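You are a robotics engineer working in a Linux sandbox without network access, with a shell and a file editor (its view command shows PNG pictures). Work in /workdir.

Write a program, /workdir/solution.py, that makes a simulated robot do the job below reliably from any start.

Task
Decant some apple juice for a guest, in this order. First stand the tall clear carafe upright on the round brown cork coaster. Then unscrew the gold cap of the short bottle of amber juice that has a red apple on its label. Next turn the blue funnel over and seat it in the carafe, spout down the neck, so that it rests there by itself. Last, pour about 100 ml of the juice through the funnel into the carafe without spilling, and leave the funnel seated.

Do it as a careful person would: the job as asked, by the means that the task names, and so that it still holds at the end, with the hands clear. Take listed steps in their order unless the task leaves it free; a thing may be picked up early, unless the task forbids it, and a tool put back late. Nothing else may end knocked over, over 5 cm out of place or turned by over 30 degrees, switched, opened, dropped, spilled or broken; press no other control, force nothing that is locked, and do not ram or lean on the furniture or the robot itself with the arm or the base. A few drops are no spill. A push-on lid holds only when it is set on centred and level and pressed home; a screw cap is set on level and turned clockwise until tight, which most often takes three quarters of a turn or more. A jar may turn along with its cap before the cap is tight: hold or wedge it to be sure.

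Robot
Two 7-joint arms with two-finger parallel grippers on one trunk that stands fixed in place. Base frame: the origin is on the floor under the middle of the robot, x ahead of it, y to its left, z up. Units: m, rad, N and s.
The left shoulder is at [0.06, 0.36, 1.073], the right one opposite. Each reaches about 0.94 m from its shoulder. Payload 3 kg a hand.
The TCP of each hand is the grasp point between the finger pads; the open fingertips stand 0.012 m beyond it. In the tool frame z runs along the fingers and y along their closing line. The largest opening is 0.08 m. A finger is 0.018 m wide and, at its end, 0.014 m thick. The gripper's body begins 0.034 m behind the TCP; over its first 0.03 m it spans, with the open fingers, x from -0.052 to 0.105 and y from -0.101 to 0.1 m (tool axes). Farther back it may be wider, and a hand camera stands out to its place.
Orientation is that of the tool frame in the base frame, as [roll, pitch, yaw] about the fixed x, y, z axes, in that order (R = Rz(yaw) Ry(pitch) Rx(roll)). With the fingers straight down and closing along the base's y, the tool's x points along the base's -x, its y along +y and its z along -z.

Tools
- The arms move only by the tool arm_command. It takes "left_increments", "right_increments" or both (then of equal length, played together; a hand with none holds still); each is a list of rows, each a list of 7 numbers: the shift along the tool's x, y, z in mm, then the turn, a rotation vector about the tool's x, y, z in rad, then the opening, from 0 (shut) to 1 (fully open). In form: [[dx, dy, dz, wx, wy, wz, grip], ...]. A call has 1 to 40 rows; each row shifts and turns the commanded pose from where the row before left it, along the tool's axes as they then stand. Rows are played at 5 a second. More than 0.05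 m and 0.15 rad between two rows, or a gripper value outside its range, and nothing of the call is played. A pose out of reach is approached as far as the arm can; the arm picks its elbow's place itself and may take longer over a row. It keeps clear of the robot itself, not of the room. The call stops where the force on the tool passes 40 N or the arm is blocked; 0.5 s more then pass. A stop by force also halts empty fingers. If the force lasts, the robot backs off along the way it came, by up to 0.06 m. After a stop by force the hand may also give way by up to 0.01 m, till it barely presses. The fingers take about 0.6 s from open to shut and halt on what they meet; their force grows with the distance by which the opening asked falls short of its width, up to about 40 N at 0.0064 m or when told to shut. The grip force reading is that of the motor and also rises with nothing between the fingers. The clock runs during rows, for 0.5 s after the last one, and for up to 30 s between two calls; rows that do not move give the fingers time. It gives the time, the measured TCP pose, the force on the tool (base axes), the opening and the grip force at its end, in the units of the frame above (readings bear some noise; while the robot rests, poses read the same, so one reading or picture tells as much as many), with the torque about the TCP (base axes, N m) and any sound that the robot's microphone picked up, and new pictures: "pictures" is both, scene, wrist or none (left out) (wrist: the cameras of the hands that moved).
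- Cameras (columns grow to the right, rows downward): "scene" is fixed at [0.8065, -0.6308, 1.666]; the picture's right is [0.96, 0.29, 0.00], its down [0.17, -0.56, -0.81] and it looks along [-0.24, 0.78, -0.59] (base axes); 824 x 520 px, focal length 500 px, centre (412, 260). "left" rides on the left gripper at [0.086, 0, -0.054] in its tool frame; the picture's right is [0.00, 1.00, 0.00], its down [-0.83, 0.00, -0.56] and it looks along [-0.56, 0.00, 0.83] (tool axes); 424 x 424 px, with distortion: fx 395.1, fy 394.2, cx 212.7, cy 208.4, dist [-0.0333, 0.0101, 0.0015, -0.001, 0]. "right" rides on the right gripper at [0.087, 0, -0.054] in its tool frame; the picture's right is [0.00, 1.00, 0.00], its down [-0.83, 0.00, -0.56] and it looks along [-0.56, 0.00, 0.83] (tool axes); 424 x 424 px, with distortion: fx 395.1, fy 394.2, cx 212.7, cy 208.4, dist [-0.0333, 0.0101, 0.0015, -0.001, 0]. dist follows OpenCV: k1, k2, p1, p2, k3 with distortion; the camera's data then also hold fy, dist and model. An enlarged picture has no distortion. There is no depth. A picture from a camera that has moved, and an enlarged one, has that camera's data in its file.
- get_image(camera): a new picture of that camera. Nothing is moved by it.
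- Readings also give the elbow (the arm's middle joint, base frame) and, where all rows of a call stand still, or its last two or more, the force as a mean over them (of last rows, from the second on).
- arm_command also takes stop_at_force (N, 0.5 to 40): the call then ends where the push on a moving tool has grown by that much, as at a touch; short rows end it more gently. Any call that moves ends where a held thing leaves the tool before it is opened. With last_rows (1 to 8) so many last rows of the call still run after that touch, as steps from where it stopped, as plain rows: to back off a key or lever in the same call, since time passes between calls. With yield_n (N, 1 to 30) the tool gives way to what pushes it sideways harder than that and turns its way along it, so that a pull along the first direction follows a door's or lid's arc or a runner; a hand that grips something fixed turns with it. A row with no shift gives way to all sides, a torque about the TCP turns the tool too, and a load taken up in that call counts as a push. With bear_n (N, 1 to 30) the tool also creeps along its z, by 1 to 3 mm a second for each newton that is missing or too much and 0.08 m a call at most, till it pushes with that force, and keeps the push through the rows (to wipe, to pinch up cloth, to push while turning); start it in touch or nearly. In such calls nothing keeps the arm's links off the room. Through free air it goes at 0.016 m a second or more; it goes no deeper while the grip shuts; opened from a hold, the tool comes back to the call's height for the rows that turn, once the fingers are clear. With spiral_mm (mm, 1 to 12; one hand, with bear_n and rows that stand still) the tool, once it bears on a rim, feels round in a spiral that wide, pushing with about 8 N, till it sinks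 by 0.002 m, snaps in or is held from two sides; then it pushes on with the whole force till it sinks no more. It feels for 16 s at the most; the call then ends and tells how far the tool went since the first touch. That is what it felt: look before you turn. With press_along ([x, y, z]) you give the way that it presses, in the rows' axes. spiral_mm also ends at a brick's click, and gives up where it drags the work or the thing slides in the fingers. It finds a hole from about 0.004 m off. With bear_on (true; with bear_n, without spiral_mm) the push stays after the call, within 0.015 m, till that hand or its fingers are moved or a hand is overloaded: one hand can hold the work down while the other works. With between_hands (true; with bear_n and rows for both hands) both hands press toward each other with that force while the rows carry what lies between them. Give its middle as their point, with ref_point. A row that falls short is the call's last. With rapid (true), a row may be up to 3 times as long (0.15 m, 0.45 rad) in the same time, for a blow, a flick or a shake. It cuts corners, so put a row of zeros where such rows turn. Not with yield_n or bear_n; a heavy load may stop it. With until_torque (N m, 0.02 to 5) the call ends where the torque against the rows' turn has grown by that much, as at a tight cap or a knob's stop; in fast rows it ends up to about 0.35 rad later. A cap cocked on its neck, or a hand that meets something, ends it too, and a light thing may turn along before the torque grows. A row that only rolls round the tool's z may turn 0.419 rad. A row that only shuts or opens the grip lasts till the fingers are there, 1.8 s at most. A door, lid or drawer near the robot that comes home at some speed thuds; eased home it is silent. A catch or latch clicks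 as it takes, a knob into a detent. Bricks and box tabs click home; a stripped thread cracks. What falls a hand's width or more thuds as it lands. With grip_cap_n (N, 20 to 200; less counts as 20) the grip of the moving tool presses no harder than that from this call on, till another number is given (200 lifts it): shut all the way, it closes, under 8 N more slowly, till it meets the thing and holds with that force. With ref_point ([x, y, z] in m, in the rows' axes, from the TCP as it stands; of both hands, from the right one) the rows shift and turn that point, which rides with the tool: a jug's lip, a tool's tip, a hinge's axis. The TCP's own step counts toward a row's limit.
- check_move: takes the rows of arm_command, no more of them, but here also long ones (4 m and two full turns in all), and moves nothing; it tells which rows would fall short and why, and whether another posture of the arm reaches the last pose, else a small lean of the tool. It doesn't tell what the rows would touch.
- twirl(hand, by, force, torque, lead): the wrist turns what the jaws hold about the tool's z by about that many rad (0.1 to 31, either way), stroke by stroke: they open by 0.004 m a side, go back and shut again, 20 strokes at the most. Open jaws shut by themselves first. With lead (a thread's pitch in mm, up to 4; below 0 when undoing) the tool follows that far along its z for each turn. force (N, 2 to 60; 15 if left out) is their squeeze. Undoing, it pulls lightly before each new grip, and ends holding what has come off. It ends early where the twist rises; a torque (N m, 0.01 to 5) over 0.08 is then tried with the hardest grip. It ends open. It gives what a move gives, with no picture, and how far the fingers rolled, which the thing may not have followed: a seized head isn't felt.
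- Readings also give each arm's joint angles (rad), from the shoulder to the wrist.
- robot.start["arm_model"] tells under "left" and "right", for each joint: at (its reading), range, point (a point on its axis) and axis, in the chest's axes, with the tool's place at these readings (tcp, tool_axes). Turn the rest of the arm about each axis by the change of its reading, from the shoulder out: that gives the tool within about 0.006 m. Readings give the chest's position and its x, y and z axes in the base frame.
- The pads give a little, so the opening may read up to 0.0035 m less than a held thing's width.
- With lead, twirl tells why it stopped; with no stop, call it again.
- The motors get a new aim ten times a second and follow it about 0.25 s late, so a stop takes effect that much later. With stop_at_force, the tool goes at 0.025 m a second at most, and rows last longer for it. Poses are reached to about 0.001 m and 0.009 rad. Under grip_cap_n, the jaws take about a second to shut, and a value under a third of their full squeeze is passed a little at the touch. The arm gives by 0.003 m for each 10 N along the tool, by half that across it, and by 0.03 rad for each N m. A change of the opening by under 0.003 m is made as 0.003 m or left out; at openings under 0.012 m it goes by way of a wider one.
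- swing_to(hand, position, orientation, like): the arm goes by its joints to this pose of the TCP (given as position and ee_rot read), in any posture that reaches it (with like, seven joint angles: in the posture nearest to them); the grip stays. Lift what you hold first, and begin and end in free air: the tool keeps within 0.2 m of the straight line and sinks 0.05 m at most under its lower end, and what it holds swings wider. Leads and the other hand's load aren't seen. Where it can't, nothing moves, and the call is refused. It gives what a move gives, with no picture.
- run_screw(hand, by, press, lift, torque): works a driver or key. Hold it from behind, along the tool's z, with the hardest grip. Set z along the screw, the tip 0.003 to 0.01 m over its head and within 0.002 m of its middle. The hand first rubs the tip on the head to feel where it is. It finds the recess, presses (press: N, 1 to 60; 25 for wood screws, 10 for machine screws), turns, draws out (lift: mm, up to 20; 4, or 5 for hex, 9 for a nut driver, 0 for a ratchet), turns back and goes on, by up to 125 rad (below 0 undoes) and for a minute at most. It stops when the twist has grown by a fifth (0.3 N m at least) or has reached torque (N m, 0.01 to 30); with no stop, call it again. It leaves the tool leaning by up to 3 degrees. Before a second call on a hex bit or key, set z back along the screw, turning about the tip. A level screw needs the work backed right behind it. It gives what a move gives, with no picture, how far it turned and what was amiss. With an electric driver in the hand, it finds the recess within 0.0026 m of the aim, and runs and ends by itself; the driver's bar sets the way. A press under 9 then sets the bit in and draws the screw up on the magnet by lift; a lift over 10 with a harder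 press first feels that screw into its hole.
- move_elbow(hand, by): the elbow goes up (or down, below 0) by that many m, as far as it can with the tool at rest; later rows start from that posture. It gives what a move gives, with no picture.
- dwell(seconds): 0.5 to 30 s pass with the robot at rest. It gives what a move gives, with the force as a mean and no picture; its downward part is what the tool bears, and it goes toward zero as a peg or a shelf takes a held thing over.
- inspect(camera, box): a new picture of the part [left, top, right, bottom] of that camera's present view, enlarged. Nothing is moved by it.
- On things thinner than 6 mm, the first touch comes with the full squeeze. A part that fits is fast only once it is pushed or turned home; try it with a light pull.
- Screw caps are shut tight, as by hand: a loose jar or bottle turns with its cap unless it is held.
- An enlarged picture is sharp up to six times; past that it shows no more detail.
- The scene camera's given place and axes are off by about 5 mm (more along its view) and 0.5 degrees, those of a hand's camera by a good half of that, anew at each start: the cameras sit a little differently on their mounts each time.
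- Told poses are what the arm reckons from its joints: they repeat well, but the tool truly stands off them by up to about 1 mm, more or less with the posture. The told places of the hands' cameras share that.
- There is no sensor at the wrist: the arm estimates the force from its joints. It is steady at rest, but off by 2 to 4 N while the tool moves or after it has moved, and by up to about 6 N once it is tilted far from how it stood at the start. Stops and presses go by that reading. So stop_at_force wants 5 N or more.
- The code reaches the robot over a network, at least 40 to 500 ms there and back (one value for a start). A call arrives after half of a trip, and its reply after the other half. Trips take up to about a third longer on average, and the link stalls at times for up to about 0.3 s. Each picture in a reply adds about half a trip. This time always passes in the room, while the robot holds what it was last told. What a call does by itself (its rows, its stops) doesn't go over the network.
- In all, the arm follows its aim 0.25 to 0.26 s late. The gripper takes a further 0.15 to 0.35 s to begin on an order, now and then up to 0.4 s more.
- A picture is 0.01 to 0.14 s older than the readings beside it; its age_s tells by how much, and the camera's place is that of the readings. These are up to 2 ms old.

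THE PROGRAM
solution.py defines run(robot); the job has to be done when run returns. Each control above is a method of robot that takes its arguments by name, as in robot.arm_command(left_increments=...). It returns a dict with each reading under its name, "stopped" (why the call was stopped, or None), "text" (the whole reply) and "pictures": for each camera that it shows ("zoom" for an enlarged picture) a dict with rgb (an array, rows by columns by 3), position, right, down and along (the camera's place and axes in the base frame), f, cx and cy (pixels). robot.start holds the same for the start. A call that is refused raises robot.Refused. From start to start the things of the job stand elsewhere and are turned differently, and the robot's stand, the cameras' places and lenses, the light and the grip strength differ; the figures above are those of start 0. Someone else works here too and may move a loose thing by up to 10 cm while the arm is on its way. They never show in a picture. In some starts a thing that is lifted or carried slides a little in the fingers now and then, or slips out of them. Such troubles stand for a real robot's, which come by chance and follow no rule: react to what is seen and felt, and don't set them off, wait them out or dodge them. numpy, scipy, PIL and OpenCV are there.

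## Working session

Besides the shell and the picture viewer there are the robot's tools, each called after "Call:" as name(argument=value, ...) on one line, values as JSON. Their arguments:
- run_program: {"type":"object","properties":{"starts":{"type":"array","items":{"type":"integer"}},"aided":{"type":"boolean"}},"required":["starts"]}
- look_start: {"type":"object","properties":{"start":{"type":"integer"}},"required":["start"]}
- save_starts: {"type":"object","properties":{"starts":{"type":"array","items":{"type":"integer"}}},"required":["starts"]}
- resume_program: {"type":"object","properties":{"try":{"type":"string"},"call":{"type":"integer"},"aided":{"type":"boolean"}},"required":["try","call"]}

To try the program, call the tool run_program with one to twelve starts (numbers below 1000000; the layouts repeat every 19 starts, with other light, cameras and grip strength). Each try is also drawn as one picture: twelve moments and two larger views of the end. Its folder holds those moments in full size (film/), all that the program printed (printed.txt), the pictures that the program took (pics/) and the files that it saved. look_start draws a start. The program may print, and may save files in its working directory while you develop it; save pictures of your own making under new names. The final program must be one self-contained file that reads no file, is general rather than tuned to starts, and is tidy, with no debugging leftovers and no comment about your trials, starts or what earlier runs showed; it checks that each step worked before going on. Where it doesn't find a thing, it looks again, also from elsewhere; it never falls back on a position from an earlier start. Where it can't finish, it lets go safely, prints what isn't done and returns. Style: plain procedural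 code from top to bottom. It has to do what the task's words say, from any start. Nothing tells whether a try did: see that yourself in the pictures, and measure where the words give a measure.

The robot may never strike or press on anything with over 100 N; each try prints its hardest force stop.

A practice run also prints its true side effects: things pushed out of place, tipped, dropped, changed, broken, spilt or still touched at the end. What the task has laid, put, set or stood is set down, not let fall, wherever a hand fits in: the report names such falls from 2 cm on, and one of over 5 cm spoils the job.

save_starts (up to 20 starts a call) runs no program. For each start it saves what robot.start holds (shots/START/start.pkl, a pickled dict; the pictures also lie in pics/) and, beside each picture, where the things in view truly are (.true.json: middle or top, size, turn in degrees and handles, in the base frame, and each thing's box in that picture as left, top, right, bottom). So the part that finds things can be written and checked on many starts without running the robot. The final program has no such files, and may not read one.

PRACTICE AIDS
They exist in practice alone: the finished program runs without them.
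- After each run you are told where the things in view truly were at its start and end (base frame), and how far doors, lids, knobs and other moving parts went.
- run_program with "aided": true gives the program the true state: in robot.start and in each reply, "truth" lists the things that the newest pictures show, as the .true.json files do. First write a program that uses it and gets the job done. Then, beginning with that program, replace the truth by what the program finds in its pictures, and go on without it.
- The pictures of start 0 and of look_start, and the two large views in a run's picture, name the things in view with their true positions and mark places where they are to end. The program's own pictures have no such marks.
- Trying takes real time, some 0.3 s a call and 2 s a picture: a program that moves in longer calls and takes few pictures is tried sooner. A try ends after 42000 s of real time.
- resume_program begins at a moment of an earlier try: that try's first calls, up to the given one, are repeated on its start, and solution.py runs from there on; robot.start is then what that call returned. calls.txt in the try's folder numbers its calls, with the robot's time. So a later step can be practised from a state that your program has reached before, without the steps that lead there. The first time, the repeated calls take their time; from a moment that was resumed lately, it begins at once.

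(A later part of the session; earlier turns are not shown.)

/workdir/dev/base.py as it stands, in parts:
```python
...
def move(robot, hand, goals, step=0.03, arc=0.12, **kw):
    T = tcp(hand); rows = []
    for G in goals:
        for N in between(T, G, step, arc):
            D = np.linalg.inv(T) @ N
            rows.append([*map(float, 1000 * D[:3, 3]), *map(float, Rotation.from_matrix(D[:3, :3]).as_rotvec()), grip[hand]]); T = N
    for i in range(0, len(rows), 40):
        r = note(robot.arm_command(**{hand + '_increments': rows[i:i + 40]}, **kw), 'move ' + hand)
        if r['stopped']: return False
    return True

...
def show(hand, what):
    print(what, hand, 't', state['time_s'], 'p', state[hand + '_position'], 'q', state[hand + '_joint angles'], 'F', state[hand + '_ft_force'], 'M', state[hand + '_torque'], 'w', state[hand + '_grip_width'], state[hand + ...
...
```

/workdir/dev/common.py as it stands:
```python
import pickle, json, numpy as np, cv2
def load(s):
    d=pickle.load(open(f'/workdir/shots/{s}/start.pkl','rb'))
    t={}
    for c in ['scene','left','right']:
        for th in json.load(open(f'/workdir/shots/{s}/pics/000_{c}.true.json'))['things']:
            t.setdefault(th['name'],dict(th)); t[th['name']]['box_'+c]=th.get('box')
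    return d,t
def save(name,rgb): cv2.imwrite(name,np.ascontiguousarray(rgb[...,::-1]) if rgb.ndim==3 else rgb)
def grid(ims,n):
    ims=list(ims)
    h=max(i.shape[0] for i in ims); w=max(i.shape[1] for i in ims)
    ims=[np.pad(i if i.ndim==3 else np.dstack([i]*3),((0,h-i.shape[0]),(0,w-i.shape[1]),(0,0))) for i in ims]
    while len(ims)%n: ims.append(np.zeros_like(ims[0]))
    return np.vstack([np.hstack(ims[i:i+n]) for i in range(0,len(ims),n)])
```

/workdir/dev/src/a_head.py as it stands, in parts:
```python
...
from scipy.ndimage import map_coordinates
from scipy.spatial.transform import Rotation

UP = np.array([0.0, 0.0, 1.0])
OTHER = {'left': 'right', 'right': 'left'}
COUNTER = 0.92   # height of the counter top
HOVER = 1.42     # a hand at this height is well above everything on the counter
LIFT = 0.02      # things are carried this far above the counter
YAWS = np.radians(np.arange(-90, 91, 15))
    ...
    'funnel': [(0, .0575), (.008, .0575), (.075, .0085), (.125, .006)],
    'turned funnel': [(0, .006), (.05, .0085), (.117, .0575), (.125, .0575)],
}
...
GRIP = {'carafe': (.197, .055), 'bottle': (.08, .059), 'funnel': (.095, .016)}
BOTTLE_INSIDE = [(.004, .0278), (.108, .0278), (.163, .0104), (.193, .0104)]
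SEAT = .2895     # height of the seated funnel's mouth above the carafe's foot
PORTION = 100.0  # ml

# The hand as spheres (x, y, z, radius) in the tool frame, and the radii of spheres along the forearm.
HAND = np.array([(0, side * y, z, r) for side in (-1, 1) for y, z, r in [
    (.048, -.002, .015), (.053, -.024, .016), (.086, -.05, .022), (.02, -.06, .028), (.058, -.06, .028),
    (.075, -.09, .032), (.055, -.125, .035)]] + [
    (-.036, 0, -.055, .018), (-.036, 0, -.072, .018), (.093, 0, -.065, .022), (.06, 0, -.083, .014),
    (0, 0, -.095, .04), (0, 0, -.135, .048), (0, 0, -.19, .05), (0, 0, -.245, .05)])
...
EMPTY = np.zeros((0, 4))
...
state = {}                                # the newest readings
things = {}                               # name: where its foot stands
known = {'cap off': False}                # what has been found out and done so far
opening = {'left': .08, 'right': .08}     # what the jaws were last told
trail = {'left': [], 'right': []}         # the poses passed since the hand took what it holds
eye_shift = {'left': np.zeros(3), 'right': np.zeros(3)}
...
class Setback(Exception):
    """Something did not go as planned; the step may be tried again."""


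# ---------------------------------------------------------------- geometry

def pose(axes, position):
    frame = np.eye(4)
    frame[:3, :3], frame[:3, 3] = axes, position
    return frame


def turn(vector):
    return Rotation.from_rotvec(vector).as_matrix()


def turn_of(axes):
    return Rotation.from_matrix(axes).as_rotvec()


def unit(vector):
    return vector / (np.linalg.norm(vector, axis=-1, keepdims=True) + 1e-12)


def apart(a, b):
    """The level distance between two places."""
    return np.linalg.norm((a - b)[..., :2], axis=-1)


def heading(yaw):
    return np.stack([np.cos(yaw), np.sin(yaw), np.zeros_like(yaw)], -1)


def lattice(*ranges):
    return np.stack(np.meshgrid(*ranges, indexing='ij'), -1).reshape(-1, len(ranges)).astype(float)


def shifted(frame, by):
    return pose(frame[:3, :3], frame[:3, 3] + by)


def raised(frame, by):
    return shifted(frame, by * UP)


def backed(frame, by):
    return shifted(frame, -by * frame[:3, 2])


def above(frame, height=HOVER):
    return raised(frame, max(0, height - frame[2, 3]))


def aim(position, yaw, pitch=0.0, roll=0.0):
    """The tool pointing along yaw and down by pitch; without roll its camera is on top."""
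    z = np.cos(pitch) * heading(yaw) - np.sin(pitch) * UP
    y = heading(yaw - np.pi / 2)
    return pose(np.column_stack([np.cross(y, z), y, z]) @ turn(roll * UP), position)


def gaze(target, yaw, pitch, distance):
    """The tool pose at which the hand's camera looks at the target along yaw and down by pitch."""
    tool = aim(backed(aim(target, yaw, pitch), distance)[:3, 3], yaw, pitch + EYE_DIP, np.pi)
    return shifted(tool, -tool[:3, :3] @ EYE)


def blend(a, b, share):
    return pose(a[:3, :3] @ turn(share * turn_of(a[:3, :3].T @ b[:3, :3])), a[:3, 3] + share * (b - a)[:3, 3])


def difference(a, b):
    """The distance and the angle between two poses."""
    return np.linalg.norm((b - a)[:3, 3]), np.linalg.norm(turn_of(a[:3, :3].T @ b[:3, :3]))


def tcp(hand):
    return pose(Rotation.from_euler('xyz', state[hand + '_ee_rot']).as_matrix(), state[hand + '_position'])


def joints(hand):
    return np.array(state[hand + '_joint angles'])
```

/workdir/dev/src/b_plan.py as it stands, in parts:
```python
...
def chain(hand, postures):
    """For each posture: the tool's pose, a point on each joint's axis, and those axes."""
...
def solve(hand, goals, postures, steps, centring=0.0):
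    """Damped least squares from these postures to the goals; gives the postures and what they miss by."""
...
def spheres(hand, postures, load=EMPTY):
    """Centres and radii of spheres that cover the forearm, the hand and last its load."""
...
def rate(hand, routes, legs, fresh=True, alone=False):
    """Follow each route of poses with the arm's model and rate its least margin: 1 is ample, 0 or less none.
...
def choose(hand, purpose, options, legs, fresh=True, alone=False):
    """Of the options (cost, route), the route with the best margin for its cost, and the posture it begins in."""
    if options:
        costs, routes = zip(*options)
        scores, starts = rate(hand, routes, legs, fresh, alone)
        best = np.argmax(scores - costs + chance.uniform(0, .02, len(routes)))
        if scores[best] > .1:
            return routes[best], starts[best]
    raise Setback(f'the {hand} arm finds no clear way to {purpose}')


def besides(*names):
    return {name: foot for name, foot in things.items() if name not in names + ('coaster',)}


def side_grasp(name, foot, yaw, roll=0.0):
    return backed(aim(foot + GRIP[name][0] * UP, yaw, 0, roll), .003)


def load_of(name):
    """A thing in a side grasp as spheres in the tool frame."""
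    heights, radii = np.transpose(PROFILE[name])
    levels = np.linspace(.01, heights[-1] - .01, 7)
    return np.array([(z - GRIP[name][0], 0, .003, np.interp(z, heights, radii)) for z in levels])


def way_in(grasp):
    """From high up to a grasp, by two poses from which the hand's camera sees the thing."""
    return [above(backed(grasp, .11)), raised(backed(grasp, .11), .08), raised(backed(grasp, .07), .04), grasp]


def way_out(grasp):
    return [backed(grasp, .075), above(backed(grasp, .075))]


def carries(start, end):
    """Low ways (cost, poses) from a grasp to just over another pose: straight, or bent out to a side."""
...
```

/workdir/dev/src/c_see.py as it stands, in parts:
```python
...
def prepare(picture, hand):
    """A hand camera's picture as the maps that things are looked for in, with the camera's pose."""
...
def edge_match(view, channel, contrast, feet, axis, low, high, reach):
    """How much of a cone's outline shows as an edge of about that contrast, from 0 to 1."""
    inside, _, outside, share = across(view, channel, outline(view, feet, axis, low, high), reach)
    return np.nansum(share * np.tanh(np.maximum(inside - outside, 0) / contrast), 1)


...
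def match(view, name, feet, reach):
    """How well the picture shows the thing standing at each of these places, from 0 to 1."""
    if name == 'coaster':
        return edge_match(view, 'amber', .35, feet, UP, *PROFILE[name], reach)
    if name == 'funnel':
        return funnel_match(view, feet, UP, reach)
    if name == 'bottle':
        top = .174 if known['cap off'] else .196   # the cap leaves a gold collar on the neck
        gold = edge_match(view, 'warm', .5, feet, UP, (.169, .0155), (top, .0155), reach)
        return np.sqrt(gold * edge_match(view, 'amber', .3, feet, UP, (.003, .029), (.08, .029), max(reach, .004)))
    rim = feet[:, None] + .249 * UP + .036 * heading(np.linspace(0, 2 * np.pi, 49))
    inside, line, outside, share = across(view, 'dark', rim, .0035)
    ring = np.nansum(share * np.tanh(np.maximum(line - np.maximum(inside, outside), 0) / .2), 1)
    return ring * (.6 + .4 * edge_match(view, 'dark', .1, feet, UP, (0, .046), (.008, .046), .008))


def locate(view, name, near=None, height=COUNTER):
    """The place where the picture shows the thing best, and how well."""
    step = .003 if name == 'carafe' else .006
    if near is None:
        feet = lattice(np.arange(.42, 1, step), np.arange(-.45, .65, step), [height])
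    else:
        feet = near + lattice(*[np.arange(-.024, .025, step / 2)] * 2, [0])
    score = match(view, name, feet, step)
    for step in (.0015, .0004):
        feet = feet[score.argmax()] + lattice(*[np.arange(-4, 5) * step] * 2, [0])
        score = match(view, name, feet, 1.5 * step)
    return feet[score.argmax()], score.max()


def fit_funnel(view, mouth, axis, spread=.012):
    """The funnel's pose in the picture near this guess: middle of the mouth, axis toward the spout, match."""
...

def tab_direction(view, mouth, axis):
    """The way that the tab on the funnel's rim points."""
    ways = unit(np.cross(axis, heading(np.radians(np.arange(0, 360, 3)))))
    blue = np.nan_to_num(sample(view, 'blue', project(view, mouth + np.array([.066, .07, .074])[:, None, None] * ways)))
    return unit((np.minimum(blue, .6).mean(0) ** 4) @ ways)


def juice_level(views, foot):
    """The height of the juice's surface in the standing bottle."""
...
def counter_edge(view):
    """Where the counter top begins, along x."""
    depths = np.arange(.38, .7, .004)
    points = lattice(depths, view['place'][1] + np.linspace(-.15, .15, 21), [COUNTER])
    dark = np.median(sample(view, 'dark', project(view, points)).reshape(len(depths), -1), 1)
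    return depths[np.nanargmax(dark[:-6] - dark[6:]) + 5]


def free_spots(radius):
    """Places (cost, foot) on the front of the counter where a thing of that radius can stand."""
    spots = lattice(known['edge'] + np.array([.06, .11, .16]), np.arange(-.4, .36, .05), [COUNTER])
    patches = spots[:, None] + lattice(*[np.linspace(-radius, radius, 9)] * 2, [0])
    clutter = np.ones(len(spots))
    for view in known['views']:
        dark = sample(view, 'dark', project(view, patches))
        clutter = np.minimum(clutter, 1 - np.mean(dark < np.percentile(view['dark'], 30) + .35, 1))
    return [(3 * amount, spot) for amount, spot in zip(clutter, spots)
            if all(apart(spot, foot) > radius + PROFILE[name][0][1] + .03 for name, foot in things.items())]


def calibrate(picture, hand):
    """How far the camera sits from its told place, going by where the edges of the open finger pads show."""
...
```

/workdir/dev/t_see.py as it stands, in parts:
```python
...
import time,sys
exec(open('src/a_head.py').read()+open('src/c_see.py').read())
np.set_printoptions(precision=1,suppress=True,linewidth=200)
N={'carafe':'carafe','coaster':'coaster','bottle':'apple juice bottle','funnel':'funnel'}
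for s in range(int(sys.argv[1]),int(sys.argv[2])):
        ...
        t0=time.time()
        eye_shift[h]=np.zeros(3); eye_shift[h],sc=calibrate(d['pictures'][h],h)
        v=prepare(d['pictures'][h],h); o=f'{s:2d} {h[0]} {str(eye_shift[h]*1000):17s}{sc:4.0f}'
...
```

```bash
cd /workdir/dev && cat > src/d_move.py <<'E'


# ---------------------------------------------------------------- moving

def play(robot, hand, frames, **options):
    """Play one row for each pose. Tells whether a touch that was asked for ended them; other stops are setbacks."""
    rows = []
    for a, b in zip([tcp(hand)] + frames, frames):
        step = np.linalg.inv(a) @ b
        rows.append([*(1000 * step[:3, 3]).tolist(), *turn_of(step[:3, :3]).tolist(), opening[hand] / .08])
    for first in range(0, len(rows), 40):
        state.update(robot.arm_command(**{hand + '_increments': rows[first:first + 40]}, **options))
        why = state['stopped']
        if why and 'as much as was asked' in why:
            return True
        if why:
            if 'left the tool' in why:
                trail[hand] = []
            raise Setback(why)
    return False


def move(robot, hand, goals, step=.03, arc=.12, **options):
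    """Go straight from pose to pose and check the arrival. Tells whether a touch that was asked for came first."""
    frames = [tcp(hand)]
    for goal in goals:
        distance, angle = difference(frames[-1], goal)
        count = 1 + int(max(distance / step, angle / arc))
        frames += [blend(frames[-1], goal, k / count) for k in range(1, count + 1)]
    if trail[hand]:
        trail[hand] += goals
    touched = play(robot, hand, frames[1:], **options)
    distance, angle = difference(tcp(hand), frames[-1])
    if not touched and (distance > .01 or angle > .08):
        raise Setback(f'the {hand} arm fell short of where it was sent')
    return touched


def jaws(robot, hand, width, **options):
    opening[hand] = width
    if width:
        trail[hand] = []
    play(robot, hand, [tcp(hand)] * 3, **options)


def grip(robot, hand, name, least, most, force=200):
    jaws(robot, hand, 0, grip_cap_n=force)
    if not least < state[hand + '_grip_width'] < most:
        raise Setback(f'the {hand} hand did not get hold of the {name}')
    trail[hand] = [tcp(hand)]


def swing(robot, hand, posture):
    """Go by the joints to a posture high up; in stages if the whole swing is refused."""
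    def swing_once(stage):
        goal = above(chain(hand, stage[None])[0][0])
        with warnings.catch_warnings():
            warnings.simplefilter('ignore')   # a level tool is at the Euler angles' pole, which does no harm
            angles = Rotation.from_matrix(goal[:3, :3]).as_euler('xyz')
        state.update(robot.swing_to(hand=hand, position=goal[:3, 3].tolist(), orientation=angles.tolist(),
                                    like=stage.tolist()))
        if state['stopped']:
            raise Setback(state['stopped'])

    try:
        swing_once(posture)
    except robot.Refused:
        for stage in np.linspace(joints(hand), posture, 4)[1:]:
            swing_once(stage)


def set_down(robot, hand, goal, width=.08):
    """Lower what the hand holds until it bears on its support, and open."""
    move(robot, hand, [raised(goal, -.008)], step=.002, stop_at_force=10)
    play(robot, hand, [raised(tcp(hand), -.001)])
    jaws(robot, hand, width)


def put_back(robot, hand):
    """Bring what the hand holds back the way it came and set it down."""
    first, *passed = trail[hand]
    if not passed:
        return jaws(robot, hand, .08)
    last = np.argmin([np.dot(difference(tcp(hand), frame), [1, .1]) for frame in passed])
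    move(robot, hand, [above(frame, first[2, 3] + LIFT) for frame in passed[last::-1] + [first]], step=.015, arc=.1)
    set_down(robot, hand, first)


def withdraw(robot, hand):
    """Draw the open hand back from what it is at and take it up."""
    now = tcp(hand)
    homeward = unit(np.array([.06, .36 if hand == 'left' else -.36, now[2, 3]]) - now[:3, 3])
    options = [(4 * abs(back - .075) + near + tip / 5, [now, backed(now, back), above(shifted(
        backed(now, back) @ pose(turn([0, tip * np.sign(now[2, 0]) * -1, 0]), 0), near * homeward))])
        for back in (.045, .075, .11) for near in (0, .08, .16) for tip in (0, .4)]
    route, _ = choose(hand, 'draw back', options, [({}, EMPTY), (besides(), EMPTY)], fresh=False)
    move(robot, hand, route[1:2], step=.015)
    move(robot, hand, route[2:])


def let_go(robot, hand):
    """After a setback: put down whatever the hand holds, open it and take it up."""
    def feel_down():
        if not opening[hand] and state[hand + '_grip_width'] > .0015:
            centres, radii = spheres(hand, joints(hand)[None])
            depth = (centres[0, :, 2] - radii).min() - COUNTER
            move(robot, hand, [raised(tcp(hand), -depth)], step=.004, stop_at_force=8)

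    for action in (lambda: trail[hand] and put_back(robot, hand), feel_down, lambda: jaws(robot, hand, .08),
                   lambda: tcp(hand)[2, 3] < HOVER - .02 and withdraw(robot, hand),
                   lambda: tcp(hand)[2, 3] < HOVER - .02 and move(robot, hand, way_out(tcp(hand)), step=.015)):
        try:
            action()
        except (Setback, robot.Refused) as why:
            print('While letting go:', why)


def look(robot, hand):
    return prepare(robot.get_image(camera=hand)['pictures'][hand], hand)


def look_out(robot, hand, y, yaw):
    """Take the hand up to where its camera overlooks the counter round y."""
    goal = above(gaze(np.array([known['edge'] + .17, y, COUNTER]), yaw, .9, .72))
    if np.dot(difference(tcp(hand), goal), [1, .1]) > .02:
        swing(robot, hand, solve(hand, goal[None], np.array([[0, -.3, 0, 1.6, 0, 2, 0]]), 60, .1)[0][0])


def park(robot, hand):
    look_out(robot, *next(lookout for lookout in LOOKOUTS if lookout[0] == hand))


def watch(robot, hand, target, obstacles, yaw):
    """Bring the free hand's camera close to the target, looking at it about along that yaw."""
    places = [(.3 * abs(turned) + .3 * abs(pitch - .75) + distance, gaze(target, yaw + turned, pitch, distance))
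              for turned in YAWS[2:-2] for pitch in (.55, .75, .95) for distance in (.3, .36, .42)]
    route, posture = choose(hand, 'get a view', [(cost, [above(place), place]) for cost, place in places],
                            [(obstacles, EMPTY)])
    swing(robot, hand, posture)
    move(robot, hand, route[1:])
E
cat > src/e_steps.py <<'E'


# ---------------------------------------------------------------- finding, taking and carrying things

def notice(views, name):
    """Bring a thing's place up to date from the pictures; tells whether they show it."""
    height = COUNTER + (.006 + SEAT - .125) * (name == 'turned funnel')
    for near in [things[name]] * (name in things) + [None] if name in things else [None]:
        found = [locate(view, name, near, height) + (view,) for view in views]
        foot, score, view = max(found, key=lambda result: result[1])
        if score > ENOUGH[name]:
            if name == 'carafe' and 'coaster' in things and apart(foot, things['coaster']) < .04:
                foot, _ = locate(view, name, foot, COUNTER + .006)
            things[name] = foot
            return True
    return False


def take_stock(views):
    """Bring all places up to date; gives the names of the things that the pictures don't show."""
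    missing = [name for name in ('coaster', 'bottle', 'funnel') if not notice(views, name)]
    if 'funnel' in missing and notice(views, 'turned funnel'):
        things.pop('funnel', None)
        things['carafe'] = things['turned funnel'] - (SEAT - .125) * UP
        return [name for name in missing if name == 'bottle']
    things.pop('turned funnel', None)
    return missing + ['carafe'] * (not notice(views, 'carafe'))


def survey(robot):
    """Find all things afresh, from more and more places until none is missing. Ends with both arms parked."""
    for hand in OTHER:
        park(robot, hand)
    views = known['views'] = [look(robot, hand) for hand in OTHER]
    missing = take_stock(views)
    for lookout in LOOKOUTS[2:]:
        if missing:
            look_out(robot, *lookout)
            views.append(look(robot, lookout[0]))
            park(robot, lookout[0])
            missing = take_stock(views)
    if missing:
        raise Setback('not found: ' + ', '.join(missing))


def take(robot, hand, name, options, legs):
    """Grip a thing from the side, by the best of the options (cost, poses from the grasp on), aiming by sight.

    Gives the poses after the grasp and the pictures taken on the way in."""
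    planned = things[name]
    route, posture = choose(hand, 'take the ' + name, [(cost, way_in(way[0]) + way[1:]) for cost, way in options],
                            [(besides(), EMPTY)] + [(besides(name), EMPTY)] * 2 + legs)
    swing(robot, hand, posture)
    opening[hand], views = .08, []
    for stop in route[1:3]:
        move(robot, hand, [shifted(stop, things[name] - planned)])
        views.append(look(robot, hand))
        if not notice(views[-1:], name) or apart(things[name], planned) > .02:
            raise Setback(f'the {name} is no longer where it was seen')
    grasp = shifted(route[3], things[name] - planned)
    move(robot, hand, [backed(grasp, .05), grasp], step=.015)
    grip(robot, hand, name, GRIP[name][1] - .005, GRIP[name][1] + .005)
    return route[4:], views


def transfers(name, grasp, foot):
    """Options (cost, poses from the grasp on) to carry a thing to a place, set it down and go."""
    for yaw in np.arctan2(grasp[1, 2], grasp[0, 2]) + np.radians([-60, -40, -20, 0, 20, 40, 60]):
        end = side_grasp(name, foot, yaw)
        for cost, way in carries(grasp, end):
            yield cost + .05 * abs(yaw), [grasp] + way + [end] + way_out(end)


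def transfer_legs(name):
    return [(besides(name), load_of(name))] * 5 + [(besides(name), EMPTY)] * 2


def fetch(robot, hand, name, places):
    """Grip a thing so that it can be carried to one of the places (cost, foot); gives that place."""
    options = [(price + cost + .05 * abs(yaw), way) for price, foot in places for yaw in YAWS
               for cost, way in transfers(name, side_grasp(name, things[name], yaw), foot)]
    way, _ = take(robot, hand, name, options, transfer_legs(name))
    return min((foot for _, foot in places), key=lambda foot: apart(foot, way[4][:3, 3]))


def carry(robot, hand, name, foot):
    """Carry the held thing to just over a place; gives the pose that sets it down there."""
    start = tcp(hand)
    start[2, 3] = trail[hand][0][2, 3]
    options = [(cost, [tcp(hand)] + way[1:]) for cost, way in transfers(name, start, foot)]
    route, _ = choose(hand, 'carry the ' + name, options, transfer_legs(name), fresh=False)
    move(robot, hand, route[1:5], step=.015, arc=.08)
    return route[5]


# ---------------------------------------------------------------- the carafe

def stand_carafe(robot):
    hand = known.setdefault('carafe hand', 'right')
    try:
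        fetch(robot, hand, 'carafe', [(0, things['coaster'] + .006 * UP)])
    except NoWay:
        known['carafe hand'] = OTHER[hand]
        raise
    for _ in range(4):
        target = things['coaster']
        end = carry(robot, hand, 'carafe', target + .006 * UP)
        if not notice([look(robot, OTHER[hand])], 'coaster') or apart(things['coaster'], target) < .015:
            break
    set_down(robot, hand, end)
    things['carafe'] = target + .006 * UP
    withdraw(robot, hand)


# ---------------------------------------------------------------- the cap

def cap_grasps(foot):
    """Ways down onto the cap of a bottle that stands there."""
    grasps = [aim(foot + .191 * UP, yaw, np.pi / 2) for yaw in np.radians(np.arange(0, 360, 30))]
    return [[above(shifted(grasp, [-.1, -.1, 0])), raised(grasp, .06), grasp] for grasp in grasps]


def cap_legs():
    """On the cap the hand needs room to spin."""
    sweep = np.array([(*(.09 * heading(angle))[:2], -.058, .024) for angle in np.radians(np.arange(0, 360, 20))])
    return [(besides(), EMPTY), (besides('bottle'), sweep)]


def hold_bottle(robot):
    """Hold the bottle on the counter with the left hand where the right one can work on its cap."""
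    home = things.pop('bottle')
    places = [(0, home)] + [(cost + .25 + .3 * apart(spot, home), spot) for cost, spot in free_spots(.04)]
    scores, _ = rate('right', [way for _, foot in places for way in cap_grasps(foot)], cap_legs(), alone=True)
    things['bottle'] = home
    places = sorted([(cost - score, foot) for (cost, foot), score in zip(places, scores.reshape(len(places), -1).max(1))
                     if score > .2], key=lambda place: place[0])[:5]
    if places and places[0][1] is home:
        grasps = [(.1 * abs(yaw + .3), side_grasp('bottle', home, yaw)) for yaw in YAWS]
        take(robot, 'left', 'bottle', [(cost, [grasp]) for cost, grasp in grasps], [])
        return home
    spot = fetch(robot, 'left', 'bottle', [place for place in places if place[1] is not home])
    home = things['bottle']
    end = carry(robot, 'left', 'bottle', spot)
    way_back = trail['left']
    set_down(robot, 'left', end, .07)
    things['bottle'] = spot
    grip(robot, 'left', 'bottle', .054, .064)
    trail['left'] = way_back
    return home


def unscrew_cap(robot):
    planned = things['bottle']
    route, posture = choose('right', 'reach the cap', [(0, way) for way in cap_grasps(planned)], cap_legs(), alone=True)
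    swing(robot, 'right', posture)
    opening['right'] = .056
    move(robot, 'right', route[1:2])
    if not notice([look(robot, 'right')], 'bottle') or apart(things['bottle'], planned) > .015:
        raise Setback('the cap is not where the left hand holds the bottle')
    grasp = shifted(route[2], things['bottle'] - planned)
    move(robot, 'right', [raised(grasp, .03), grasp], step=.012)
    wrist = joints('right')[6]
    for _ in range(3):
        state.update(robot.twirl(hand='right', by=-6.3, force=40, lead=-3))
        if 'come off' in (state['stopped'] or ''):
            break
    else:
        raise Setback('the cap does not come off')
    opening['right'] = 0
    if move(robot, 'right', [raised(tcp('right'), .025)], step=.004, stop_at_force=12):
        raise Setback('the cap still hangs on the bottle')
    known['cap off'] = True
    tools, _, directions = chain('right', joints('right')[None])
    unwind = (wrist - joints('right')[6]) * np.sign(directions[0, 6] @ tools[0, :3, 2])
    move(robot, 'right', [raised(tcp('right'), .025) @ pose(turn(share * unwind * UP), 0) for share in (0, .33, .67, 1)])


def lay_cap_down(robot, home):
    now, options = tcp('right'), []
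    yaw = np.arctan2(now[1, 0], now[0, 0])
    for cost, spot in free_spots(.025):
        lane = min(apart(spot, frame[:3, 3] + share * (following - frame)[:3, 3]) for share in np.linspace(0, 1, 11)
                   for frame, following in zip(trail['left'], trail['left'][1:] + trail['left'][-1:]))
        crowding = sum(max(0, .2 - apart(spot, foot)) for foot in [home, *things.values()]) + (lane < .08)
        for turned in (-1.2, -.6, 0, .6, 1.2):
            for height in (now[2, 3], COUNTER + .33):
                end = aim(spot + (.015 + LIFT) * UP, yaw + turned, np.pi / 2)
                options.append((cost + crowding + .3 * apart(spot, now[:3, 3]) + .03 * abs(turned) + height,
                                [now, above(now, height), above(end, height), end]))
    route, _ = choose('right', 'lay the cap down', options, [(besides('bottle'), EMPTY)] + [(besides(), EMPTY)] * 2,
                      fresh=False)
    move(robot, 'right', route[1:], step=.02)
    set_down(robot, 'right', raised(route[-1], -LIFT), .056)
    things['cap'] = np.array([*route[-1][:2, 3], COUNTER])
    withdraw(robot, 'right')


def uncap_bottle(robot):
    home = hold_bottle(robot)
    unscrew_cap(robot)
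    lay_cap_down(robot, home)
    put_back(robot, 'left')
    things['bottle'] = home
    withdraw(robot, 'left')


# ---------------------------------------------------------------- the funnel

def rim_grasp(mouth, yaw, roll):
    """A pinch on the near wall of a funnel whose mouth is up, with the fingers along the wall."""
    return aim(mouth - .0478 * heading(yaw) - .018 * UP, yaw, np.radians(55), roll)


def rim_options(mouth, axis=-UP, tab=np.zeros(3)):
    """Options (cost, poses) to pinch the upturned funnel's wall away from its tab."""
    lean = turn(np.cross(-UP, axis))
    grasps = [pose(lean, mouth - lean @ mouth) @ rim_grasp(mouth, yaw, roll)
              for yaw in np.radians(np.arange(-135, 61, 15)) for roll in (-np.pi / 2, np.pi / 2)
              if -heading(yaw) @ tab < .8]
    return [(0, [above(backed(grasp, .07)), backed(grasp, .07), grasp]) for grasp in grasps]


def turn_funnel(robot):
    """Take the funnel by its spout with the right hand and turn it mouth up where the left one reaches it."""
    foot = things['funnel']
    mouths = lattice(known['edge'] + np.array([.02, .1, .18]), np.arange(-.2, .21, .08), COUNTER + np.array([.3, .38, .5]))
    scores, _ = rate('left', [way for mouth in mouths for _, way in rim_options(mouth)],
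                     [(besides('funnel'), EMPTY)] * 2, alone=True)
    ease = np.mean(scores.reshape(len(mouths), -1) > .7, 1)
    options = []
    for mouth, share in zip(mouths[ease > .25], ease[ease > .25]):
        price = mouth[2] - mouth[0] + .5 * apart(mouth, foot) - min(share, .5)
        for yaw in YAWS[3:]:
            grasp = side_grasp('funnel', foot, yaw)
            for shown in YAWS[9:-1]:
                for roll in (-np.pi, np.pi):
                    turning = [backed(aim(mouth - .095 * UP, shown, 0, part * roll), .003) for part in (0, .5, 1)]
                    options.append((price + .05 * abs(yaw), [grasp, above(grasp, mouth[2] - .095)] + turning
                                    + way_out(backed(turning[-1], .03))))
    rest = besides('funnel')
    way, _ = take(robot, 'right', 'funnel', options, [(rest, load_of('funnel'))] * 4 + [(rest, EMPTY)] * 2)
    move(robot, 'right', way[:4], step=.02, arc=.1)
    return way[3][:3, 3] + .003 * way[3][:3, 2] + .095 * UP


def seat_options(start, in_hand):
    """Options (cost, poses) to bring the pinched funnel over the carafe and into it.

    in_hand is the funnel's frame (at its mouth, z up) in the tool frame."""
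    seat, upright = things['carafe'] + SEAT * UP, start @ in_hand
    upright = turn(np.cross(upright[:3, 2], UP)) @ upright[:3, :3]
    for yaw in YAWS:
        seated = pose(turn(yaw * UP) @ upright, seat) @ np.linalg.inv(in_hand)
        for lean in (0, .25, .5):
            axes = turn(lean * unit(np.cross(seated[:3, 2], UP))) @ turn(yaw * UP) @ upright
            over = pose(axes, things['carafe'] + .275 * UP + .125 * axes[:, 2]) @ np.linalg.inv(in_hand)
            height = max(start[2, 3], over[2, 3])
            level = pose(turn(-yaw * UP) @ over[:3, :3], [*start[:2, 3], height])
            yield .02 * abs(yaw) + .5 * lean, [start, level, above(over, height), over, seated, backed(seated, .05)]


def see_funnel(view, mouth, axis):
    mouth, axis, score = fit_funnel(view, mouth, axis)
    if score < .3:
        raise Setback('the funnel is not where it should be in the hand')
    return mouth, axis


def funnel_in_hand(mouth, axis):
    return np.linalg.inv(tcp('left')) @ pose(turn(np.cross(-UP, axis)), mouth)


def hand_funnel_over(robot, mouth):
    """Pinch the funnel's wall with the left hand and free its spout; gives its frame in the left tool frame."""
    things.pop('funnel')
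    watch(robot, 'left', mouth, {**besides(), 'turned funnel': mouth - .125 * UP}, -.9)
    view = look(robot, 'left')
    mouth, axis = see_funnel(view, mouth, -UP)
    options = []
    for _, way in rim_options(mouth, axis, tab_direction(view, mouth, axis)):
        in_hand = np.linalg.inv(way[-1]) @ pose(turn(np.cross(-UP, axis)), mouth)
        options += [(cost, way + onward[1:]) for cost, onward in seat_options(way[-1], in_hand)]
    near, _ = rate('left', [way[:3] for _, way in options], [(besides(), EMPTY)] * 2)
    route, posture = choose('left', 'take over the funnel', [(cost - score, way) for (cost, way), score in zip(
        options, near) if score > .2], [(besides(), EMPTY)] * 5 + [(besides('carafe'), EMPTY)] * 2, alone=True)
    swing(robot, 'left', posture)
    opening['left'] = .036
    move(robot, 'left', route[1:2])
    move(robot, 'left', route[2:3], step=.012)
    grip(robot, 'left', 'funnel', .001, .008, force=20)
    trail['left'] = []
    jaws(robot, 'right', .06)
    things['turned funnel'] = mouth - .125 * UP
    withdraw(robot, 'right')
    return funnel_in_hand(mouth, axis)


def insert_funnel(robot, in_hand):
    """Lower the funnel into the carafe while the right hand's camera watches both, and let go."""
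    park(robot, 'right')
    things.pop('turned funnel')
    legs = [(besides(), EMPTY)] * 3 + [(besides('carafe'), EMPTY)] * 2
    for attempt in range(4):
        route, _ = choose('left', 'seat the funnel', list(seat_options(tcp('left'), in_hand)), legs, fresh=False)
        if attempt and difference(tcp('left'), route[3])[0] < .02:
            break
        move(robot, 'left', route[1:4], step=.02, arc=.1)
        watch(robot, 'right', things['carafe'] + .3 * UP, {**besides(), 'turned funnel': things['carafe'] + .275 * UP}, 1.2)
        view, funnel = look(robot, 'right'), tcp('left') @ in_hand
        in_hand = funnel_in_hand(*see_funnel(view, funnel[:3, 3], -funnel[:3, 2]))
        if not notice([view], 'carafe'):
            raise Setback('the carafe is not under the funnel')
    move(robot, 'left', [route[3], blend(route[3], route[4], .85)], step=.012, arc=.06)
    move(robot, 'left', route[4:5], step=.003, stop_at_force=6)
    jaws(robot, 'left', .03)
    things['turned funnel'] = things['carafe'] + (SEAT - .125) * UP
    withdraw(robot, 'left')


def seat_funnel(robot):
    insert_funnel(robot, hand_funnel_over(robot, turn_funnel(robot)))


# ---------------------------------------------------------------- the juice

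def juice_volume(level, tilt=0.0, offset=0.0):
    """The ml in the bottle at this tilt if the surface passes through a point at that height and off the axis."""
    heights = np.arange(BOTTLE_INSIDE[0][0], BOTTLE_INSIDE[-1][0], .0002)
    radii = np.interp(heights, *np.transpose(BOTTLE_INSIDE))
    dry = np.clip((offset - (level - heights) / np.tan(max(tilt, 1e-6))) / radii, -1, 1)
    return 200 * np.sum(radii ** 2 * (np.arccos(dry) - dry * np.sqrt(1 - dry ** 2)))


def brim_tilt(volume):
    """The tilt at which so many ml just reach the bottle's lip."""
    tilts = np.radians(np.arange(105, 40, -.25))
    return np.interp(volume, [juice_volume(BOTTLE_INSIDE[-1][0], tilt, BOTTLE_INSIDE[-1][1]) for tilt in tilts], tilts)


def tipped(mouth, yaw, side, tilt):
    """The left tool's pose that tips the bottle so far to that side, with its lip coming over the funnel's mouth."""
    tool = aim(np.zeros(3), yaw, 0, side * tilt)
    short = np.interp(tilt, [0, .5, .96], [.15, .08, .018])
    lip = mouth + (.034 + .06 * np.cos(tilt)) * UP - short * side * heading(yaw - np.pi / 2)
    return backed(shifted(tool, lip - (.193 - GRIP['bottle'][0]) * tool[:3, 0]), .003)


def pour_juice(robot):
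    home, mouth = things['bottle'], things['turned funnel'] + .125 * UP
    options = []
    for yaw in YAWS:
        grasp = side_grasp('bottle', home, yaw)
        for pouring in YAWS[np.abs(YAWS - yaw) < 1.4]:
            for side in (-1, 1):
                tipping = [tipped(mouth, pouring, side, tilt) for tilt in (0, .5, .96, 1.3, 1.62)]
                lifted = above(grasp, tipping[0][2, 3])
                for near in (0, .08, .16):
                    halfway = shifted(blend(lifted, tipping[0], .5), [-near, 0, 0])
                    options.append((.05 * (abs(yaw) + abs(pouring)) + near + .5 * difference(lifted, tipping[0])[0],
                                    [grasp, lifted, halfway] + tipping))
    legs = [(besides('bottle'), load_of('bottle'))] * 3 + [(besides('bottle', 'turned funnel'), EMPTY)] * 4
    way, views = take(robot, 'left', 'bottle', options, legs)
    volume = juice_volume(juice_level(views, things['bottle']))
    goal = known.setdefault('to remain', volume - PORTION)
    move(robot, 'left', way[:3], step=.015, arc=.08)
    if not notice([look(robot, 'right')], 'turned funnel') or apart(things['turned funnel'], mouth) > .015:
        raise Setback('the funnel is no longer where it was seen')
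    yaw, side = np.arctan2(way[2][1, 2], way[2][0, 2]), np.sign(way[4][:3, 0] @ way[2][:3, 1])
    tip_bottle(robot, mouth, yaw, side, volume, goal)
    put_back(robot, 'left')
    grasp, views = tcp('left'), []
    move(robot, 'left', [backed(grasp, .05)], step=.015)
    for stop in way_in(grasp)[2:0:-1]:
        move(robot, 'left', [stop], step=.015)
        views.append(look(robot, 'left'))
    notice(views[:1], 'bottle')
    known['to pour'] = juice_volume(juice_level(views, things['bottle'])) - goal
    move(robot, 'left', way_in(grasp)[:1])


def tip_bottle(robot, mouth, yaw, side, volume, goal):
    """Tip the bottle over the funnel for long enough that it runs down from volume to goal, and right it."""
    move(robot, 'left', [tipped(mouth, yaw, side, tilt) for tilt in (.5, .96)], step=.015, arc=.08)
    brim, full = brim_tilt(volume), brim_tilt(goal - 25)
    tilts = [*np.linspace(.96, brim, 7)[1:], *np.linspace(brim, full, 7)[1:], *[full] * 22, *np.linspace(full, .96, 7)[1:]]
    play(robot, 'left', [tipped(mouth, yaw, side, tilt) for tilt in tilts])


# ---------------------------------------------------------------- the job

def left_to_do():
    """The steps that are still open, in their order."""
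    standing = 'turned funnel' in things or {'carafe', 'coaster'} <= set(things) and apart(
        things['carafe'], things['coaster']) < .014
    steps = [(standing, stand_carafe, 'stand the carafe on the coaster'),
             (known['cap off'], uncap_bottle, 'unscrew the cap'),
             ('turned funnel' in things, seat_funnel, 'seat the funnel in the carafe'),
             (known.get('to pour', PORTION) < 12, pour_juice, 'pour the juice')]
    return [(action, words) for done, action, words in steps if not done]


def run(robot):
    state.update(robot.start)
    pictures = {hand: robot.get_image(camera=hand)['pictures'][hand] for hand in OTHER}
    for hand, picture in pictures.items():
        eye_shift[hand] = calibrate(picture, hand)
    known['edge'] = np.mean([counter_edge(prepare(picture, hand)) for hand, picture in pictures.items()])
    for _ in range(16):
        try:
            survey(robot)
            if not left_to_do():
                return
            left_to_do()[0][0](robot)
        except (Setback, robot.Refused) as why:
            print('Setback:', why)
            for hand in ('right', 'left'):
                let_go(robot, hand)
    print('Not done:', '; '.join(words for _, words in left_to_do()))
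E
python3 - <<'E'
p='/workdir/dev/src/'
s=open(p+'a_head.py').read()
s=s.replace('''PORTION = 100.0  # ml
''','''PORTION = 100.0  # ml
# How well a picture has to match for a thing to count as seen.
ENOUGH = {'carafe': .42, 'coaster': .35, 'bottle': .33, 'funnel': .33, 'turned funnel': .33}
# Views over the counter: hand, the y that it looks at, yaw. Each hand's first is where it is parked.
LOOKOUTS = [('left', .22, -.4), ('right', -.08, .55), ('left', .05, 0), ('right', -.25, 0), ('left', .45, 0),
            ('right', .1, .9)]
''').replace('''may be tried again."""
''','''may be tried again."""


class NoWay(Setback):
    """An arm cannot do something without coming too near a thing or its own limits."""
''')
open(p+'a_head.py','w').write(s)
s=open(p+'b_plan.py').read().replace("raise Setback(f'the {hand} arm finds","raise NoWay(f'the {hand} arm finds")
open(p+'b_plan.py','w').write(s)
s=open(p+'c_see.py').read()
s=s.replace("feet = near + lattice(*[np.arange(-.024, .025, step / 2)] * 2, [0])","feet = near * [1, 1, 0] + lattice(*[np.arange(-.024, .025, step / 2)] * 2, [height])")
s=s.replace("def locate(view, name, near=None, height=COUNTER):","def locate(view, name, near, height):")
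s=s.replace("""    if name == 'bottle':
""","""    if name == 'turned funnel':
        return edge_match(view, 'blue', .5, feet, UP, (.05, .0095), (.122, .0585), max(reach, .004))
    if name == 'bottle':
""")
open(p+'c_see.py','w').write(s)
E
cat > mock.py <<'E'
"""Kinematic mock: checks that plans exist on all layouts (optionally with things moved)."""
import sys,time,glob
from common import *
SRC=''.join(open(f).read() for f in sorted(glob.glob('/workdir/dev/src/[a-e]_*.py')))
def trial(s,seed=None,verbose=False):
    g={}; exec(compile(SRC,'sol','exec'),g)
    d,t=load(s); R=g['Rotation']; UP=g['UP']; state=g['state']; things=g['things']
    T={k:np.array([*t[n]['centre'][:2],.92]) for k,n in dict(carafe='carafe',coaster='coaster',bottle='apple juice bottle',funnel='funnel').items()}
    T['funnel'][1]+=.01; edge=T['carafe'][0]-.06; log=[]
    if seed is not None:
        rng=np.random.default_rng(seed*100+s); n=rng.choice(list(T))
        while True:
            a=rng.uniform(0,7); p=T[n]+rng.uniform(.05,.1)*np.array([np.cos(a),np.sin(a),0]); r=g['PROFILE'][n][0][1]
            if edge+r<p[0]<edge+.29-r and all(np.linalg.norm(p-T[k])>r+g['PROFILE'][k][0][1]+.025 for k in T if k!=n): break
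        T[n]=p; log.append(f'[{n}->{p[:2].round(2)}]')
    class Robot:
        class Refused(Exception): pass
        start=d
        q={h:np.array(d[h+'_joint angles']) for h in ('left','right')}
        def rep(s,h,stopped=None):
            M=g['chain'](h,s.q[h][None])[0][0]
            return {h+'_position':M[:3,3],h+'_ee_rot':R.from_matrix(M[:3,:3]).as_euler('xyz'),h+'_joint angles':s.q[h].copy(),'stopped':stopped}
        def get_image(s,camera): return {'pictures':{camera:None}}
        def swing_to(s,hand,position,orientation,like):
            Q=np.linspace(s.q[hand],like,30); C,r=g['spheres'](hand,Q); (O,),Or=g['spheres'](g['OTHER'][hand],s.q[g['OTHER'][hand]][None])
            gap=g['room'](C,r,g['besides']()).min(); o=(np.linalg.norm(C[:,:,None]-O,axis=3)-Or-r[:,None]).min()
            if gap<.05 or o<.03: log.append(f'!swing {hand} gap {gap:.2f} other {o:.2f}')
            s.q[hand]=g['solve'](hand,g['pose'](R.from_euler('xyz',orientation).as_matrix(),position)[None],np.array(like)[None],20)[0][0]; return s.rep(hand)
        def twirl(s,hand,**k): s.q[hand][6]=-3.08; return s.rep(hand,'it has come off')
        def arm_command(s,**k):
            h='left' if 'left_increments' in k else 'right'; M=g['tcp'](h)
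            for r in k[h+'_increments']:
                assert np.linalg.norm(r[:3])<=50 and np.linalg.norm(r[3:6])<=.15,r
                M=M@g['pose'](g['turn'](r[3:6]),np.array(r[:3])/1000); s.q[h]=g['solve'](h,M[None],s.q[h][None],3)[0][0]
            return s.rep(h)
    def notice(views,name):
        if name=='turned funnel': return name in things
        if name=='funnel' and 'turned funnel' in things: return False
        things.setdefault(name,T[name]); return True
    def grip(robot,hand,*a,**k): g['opening'][hand]=0; g['trail'][hand]=[g['tcp'](hand)]
    choose=g['choose']; rate=g['rate']; last={}
    def rate2(*a,**k):
        r=rate(*a,**k); last['r']=r; return r
    def choose2(hand,purpose,options,*a,**k):
        t0=time.time(); route,q=choose(hand,purpose,options,*a,**k)
        i=[o[1] is route for o in options].index(True); sc=last['r'][0]
        if verbose: print(f'   {hand} {purpose}: n={len(options)} ok={(sc>.7).sum()} score={sc[i]:.2f} cost={options[i][0]:.2f} {time.time()-t0:.1f}s', [(*f[:3,3].round(2).tolist(),int(np.degrees(np.arctan2(f[1,2],f[0,2])))) for f in route[-6::2]])
        if sc[i]<.7: log.append(f'{hand[0]}:{purpose}={sc[i]:.2f}')
        return route,q
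    levels=[.098,.057]
    g.update(notice=notice,grip=grip,look=lambda *a:None,prepare=lambda *a:None,calibrate=lambda *a:np.zeros(3),counter_edge=lambda v:edge,choose=choose2,rate=rate2,
        see_funnel=lambda v,m,a:(m,a),juice_level=lambda *a:levels.pop(0) if len(levels)>1 else levels[0],print=lambda *a:log.append('** '+' '.join(map(str,a))))
    fs=g['free_spots']
    def free(r): g['known']['views']=[]; return [(0,p) for _,p in fs(r)]
    g['free_spots']=free
    def tab(v,m,a):
        M=g['tcp']('right')@np.linalg.inv(g['trail']['right'][0]); return M[:3,:3]@[0,-1,0]
    g['tab_direction']=tab
    def let_go(robot,hand,n=[0],f=g['let_go']):
        n[0]+=1
        if n[0]>4: raise StopIteration
        f(robot,hand)
    g['let_go']=let_go
    t0=time.time()
    try: g['run'](Robot())
    except StopIteration: log.append('FAILED')
    print(s,seed,'%.0fs'%(time.time()-t0),' | '.join(log),flush=True)
import warnings; warnings.simplefilter('ignore')
if __name__=='__main__':
    for s in eval(sys.argv[1]): trial(s,eval(sys.argv[2]) if len(sys.argv)>2 else None,len(sys.argv)>3)
E
export OMP_NUM_THREADS=1 OPENBLAS_NUM_THREADS=1; timeout 500 python3 mock.py [0] None v
```

```text
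   right take the carafe: n=455 ok=57 score=1.10 cost=0.00 0.8s [(0.65, -0.01, 1.14, 0), (0.73, 0.09, 1.14, 0), (0.65, 0.09, 1.12, 0)]
   right carry the carafe: n=35 ok=9 score=1.15 cost=0.00 0.1s [(0.65, -0.01, 1.14, 0), (0.73, 0.09, 1.14, 0), (0.65, 0.09, 1.12, 0)]
   right draw back: n=18 ok=18 score=1.15 cost=0.00 0.0s [(0.73, 0.09, 1.11, 0), (0.65, 0.09, 1.42, 0)]
   left take the bottle: n=2275 ok=7 score=1.04 cost=-0.14 2.8s [(0.66, 0.26, 1.02, -48), (0.64, -0.2, 1.02, -65), (0.61, -0.13, 1.0, -65)]
   left carry the bottle: n=35 ok=1 score=1.10 cost=0.55 0.1s [(0.66, 0.26, 1.02, -47), (0.64, -0.2, 1.02, -64), (0.61, -0.13, 1.0, -64)]
   right reach the cap: n=12 ok=10 score=1.14 cost=0.00 0.1s [(0.55, -0.3, 1.42, 180), (0.64, -0.2, 1.11, 180)]
   right lay the cap down: n=260 ok=47 score=1.13 cost=1.22 0.2s [(0.64, -0.2, 1.16, 165), (0.7, -0.4, 1.16, 179)]
   right draw back: n=18 ok=8 score=1.14 cost=0.22 0.0s [(0.7, -0.4, 0.93, -153), (0.7, -0.4, 1.42, 0)]
   left draw back: n=18 ok=17 score=0.99 cost=0.00 0.0s [(0.79, 0.31, 0.99, -44), (0.74, 0.36, 1.42, -44)]
   right take the funnel: n=2280 ok=172 score=1.09 cost=0.25 5.4s [(0.76, -0.15, 1.12, 45), (0.6, -0.04, 1.12, 75), (0.58, -0.14, 1.12, 75)]
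   left get a view: n=81 ok=36 score=1.13 cost=0.30 0.4s [(0.53, 0.06, 1.42, -51)]
   left take over the funnel: n=468 ok=280 score=1.13 cost=-1.13 1.0s [(0.59, 0.01, 1.2, -75), (0.72, 0.13, 1.31, -75), (0.72, 0.13, 1.2, -75)]
   right draw back: n=18 ok=12 score=1.10 cost=0.08 0.0s [(0.6, -0.04, 1.13, 75), (0.52, -0.16, 1.42, 75)]
   left seat the funnel: n=39 ok=18 score=1.15 cost=0.00 0.1s [(0.59, 0.01, 1.2, -74), (0.72, 0.13, 1.31, -74), (0.72, 0.13, 1.2, -74)]
   right get a view: n=81 ok=13 score=1.12 cost=0.44 0.3s [(0.64, -0.04, 1.42, 53)]
   left seat the funnel: n=39 ok=15 score=1.15 cost=0.00 0.1s [(0.72, 0.13, 1.31, -74), (0.72, 0.13, 1.31, -74), (0.72, 0.13, 1.2, -74)]
   left draw back: n=18 ok=9 score=1.15 cost=0.08 0.0s [(0.72, 0.13, 1.2, -74), (0.63, 0.2, 1.42, -74)]
   left take the bottle: n=678 ok=0 score=0.19 cost=0.06 1.1s [(0.76, 0.27, 1.2, 7), (0.73, 0.22, 1.2, 0), (0.73, 0.21, 1.24, 0)]
0 None 22s l:take the bottle=0.19
```

```bash
cd /workdir/dev && python3 - <<'E'
s=open('mock.py').read()
s=s.replace("def trial(","SRC=SRC.replace('        scores[which[i]], starts','        MARG[which[i]]=(margins[i].round(2).tolist(),postures[i].round(2).tolist()); scores[which[i]], starts')+'\\nMARG={}\\n'\ndef trial(")
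s=s.replace("""log.append(f'{hand[0]}:{purpose}={sc[i]:.2f}')""","""log.append(f'{hand[0]}:{purpose}/{len(route)}={sc[i]:.2f} '+["joint","room","low","other","miss","jump"][np.argmin(g["MARG"][i][0])]+(str(g["MARG"][i]) if verbose else ""))""")
open('mock.py','w').write(s)
E
export OMP_NUM_THREADS=1 OPENBLAS_NUM_THREADS=1; (timeout 560 python3 mock.py "range(0,10)" > o1.txt 2>&1 & timeout 560 python3 mock.py "range(10,19)" > o2.txt 2>&1; wait); cat o1.txt o2.txt
```

```text
0 None 31s l:take the bottle/11=0.19 room
1 None 35s r:take the carafe/11=0.32 room | r:carry the carafe/8=0.38 room | l:take the bottle/11=0.21 room
2 None 34s l:take the bottle/11=0.20 room
3 None 41s l:take the bottle/11=0.20 room
4 None 44s l:take the bottle/11=0.20 room
5 None 16s ** Setback: the left arm finds no clear way to take the bottle | ** Setback: the left arm finds no clear way to take the bottle | ** Setback: the left arm finds no clear way to take the bottle | FAILED
6 None 38s l:take the bottle/11=0.19 room
7 None 40s l:take the bottle/11=0.22 room
8 None 38s l:take the bottle/11=0.19 room
9 None 36s l:take the bottle/11=0.20 room
10 None 53s l:take the bottle/11=0.70 room | l:take the bottle/11=0.20 room
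11 None 35s l:take the bottle/11=0.18 room
12 None 37s l:take the bottle/11=0.21 room
13 None 46s l:take the bottle/11=0.21 room
14 None 33s l:take the bottle/11=0.19 room
15 None 35s l:take the bottle/11=0.21 room
16 None 34s l:take the bottle/11=0.21 room
17 None 38s l:take the bottle/11=0.21 room
18 None 41s l:take the bottle/11=0.21 room
```

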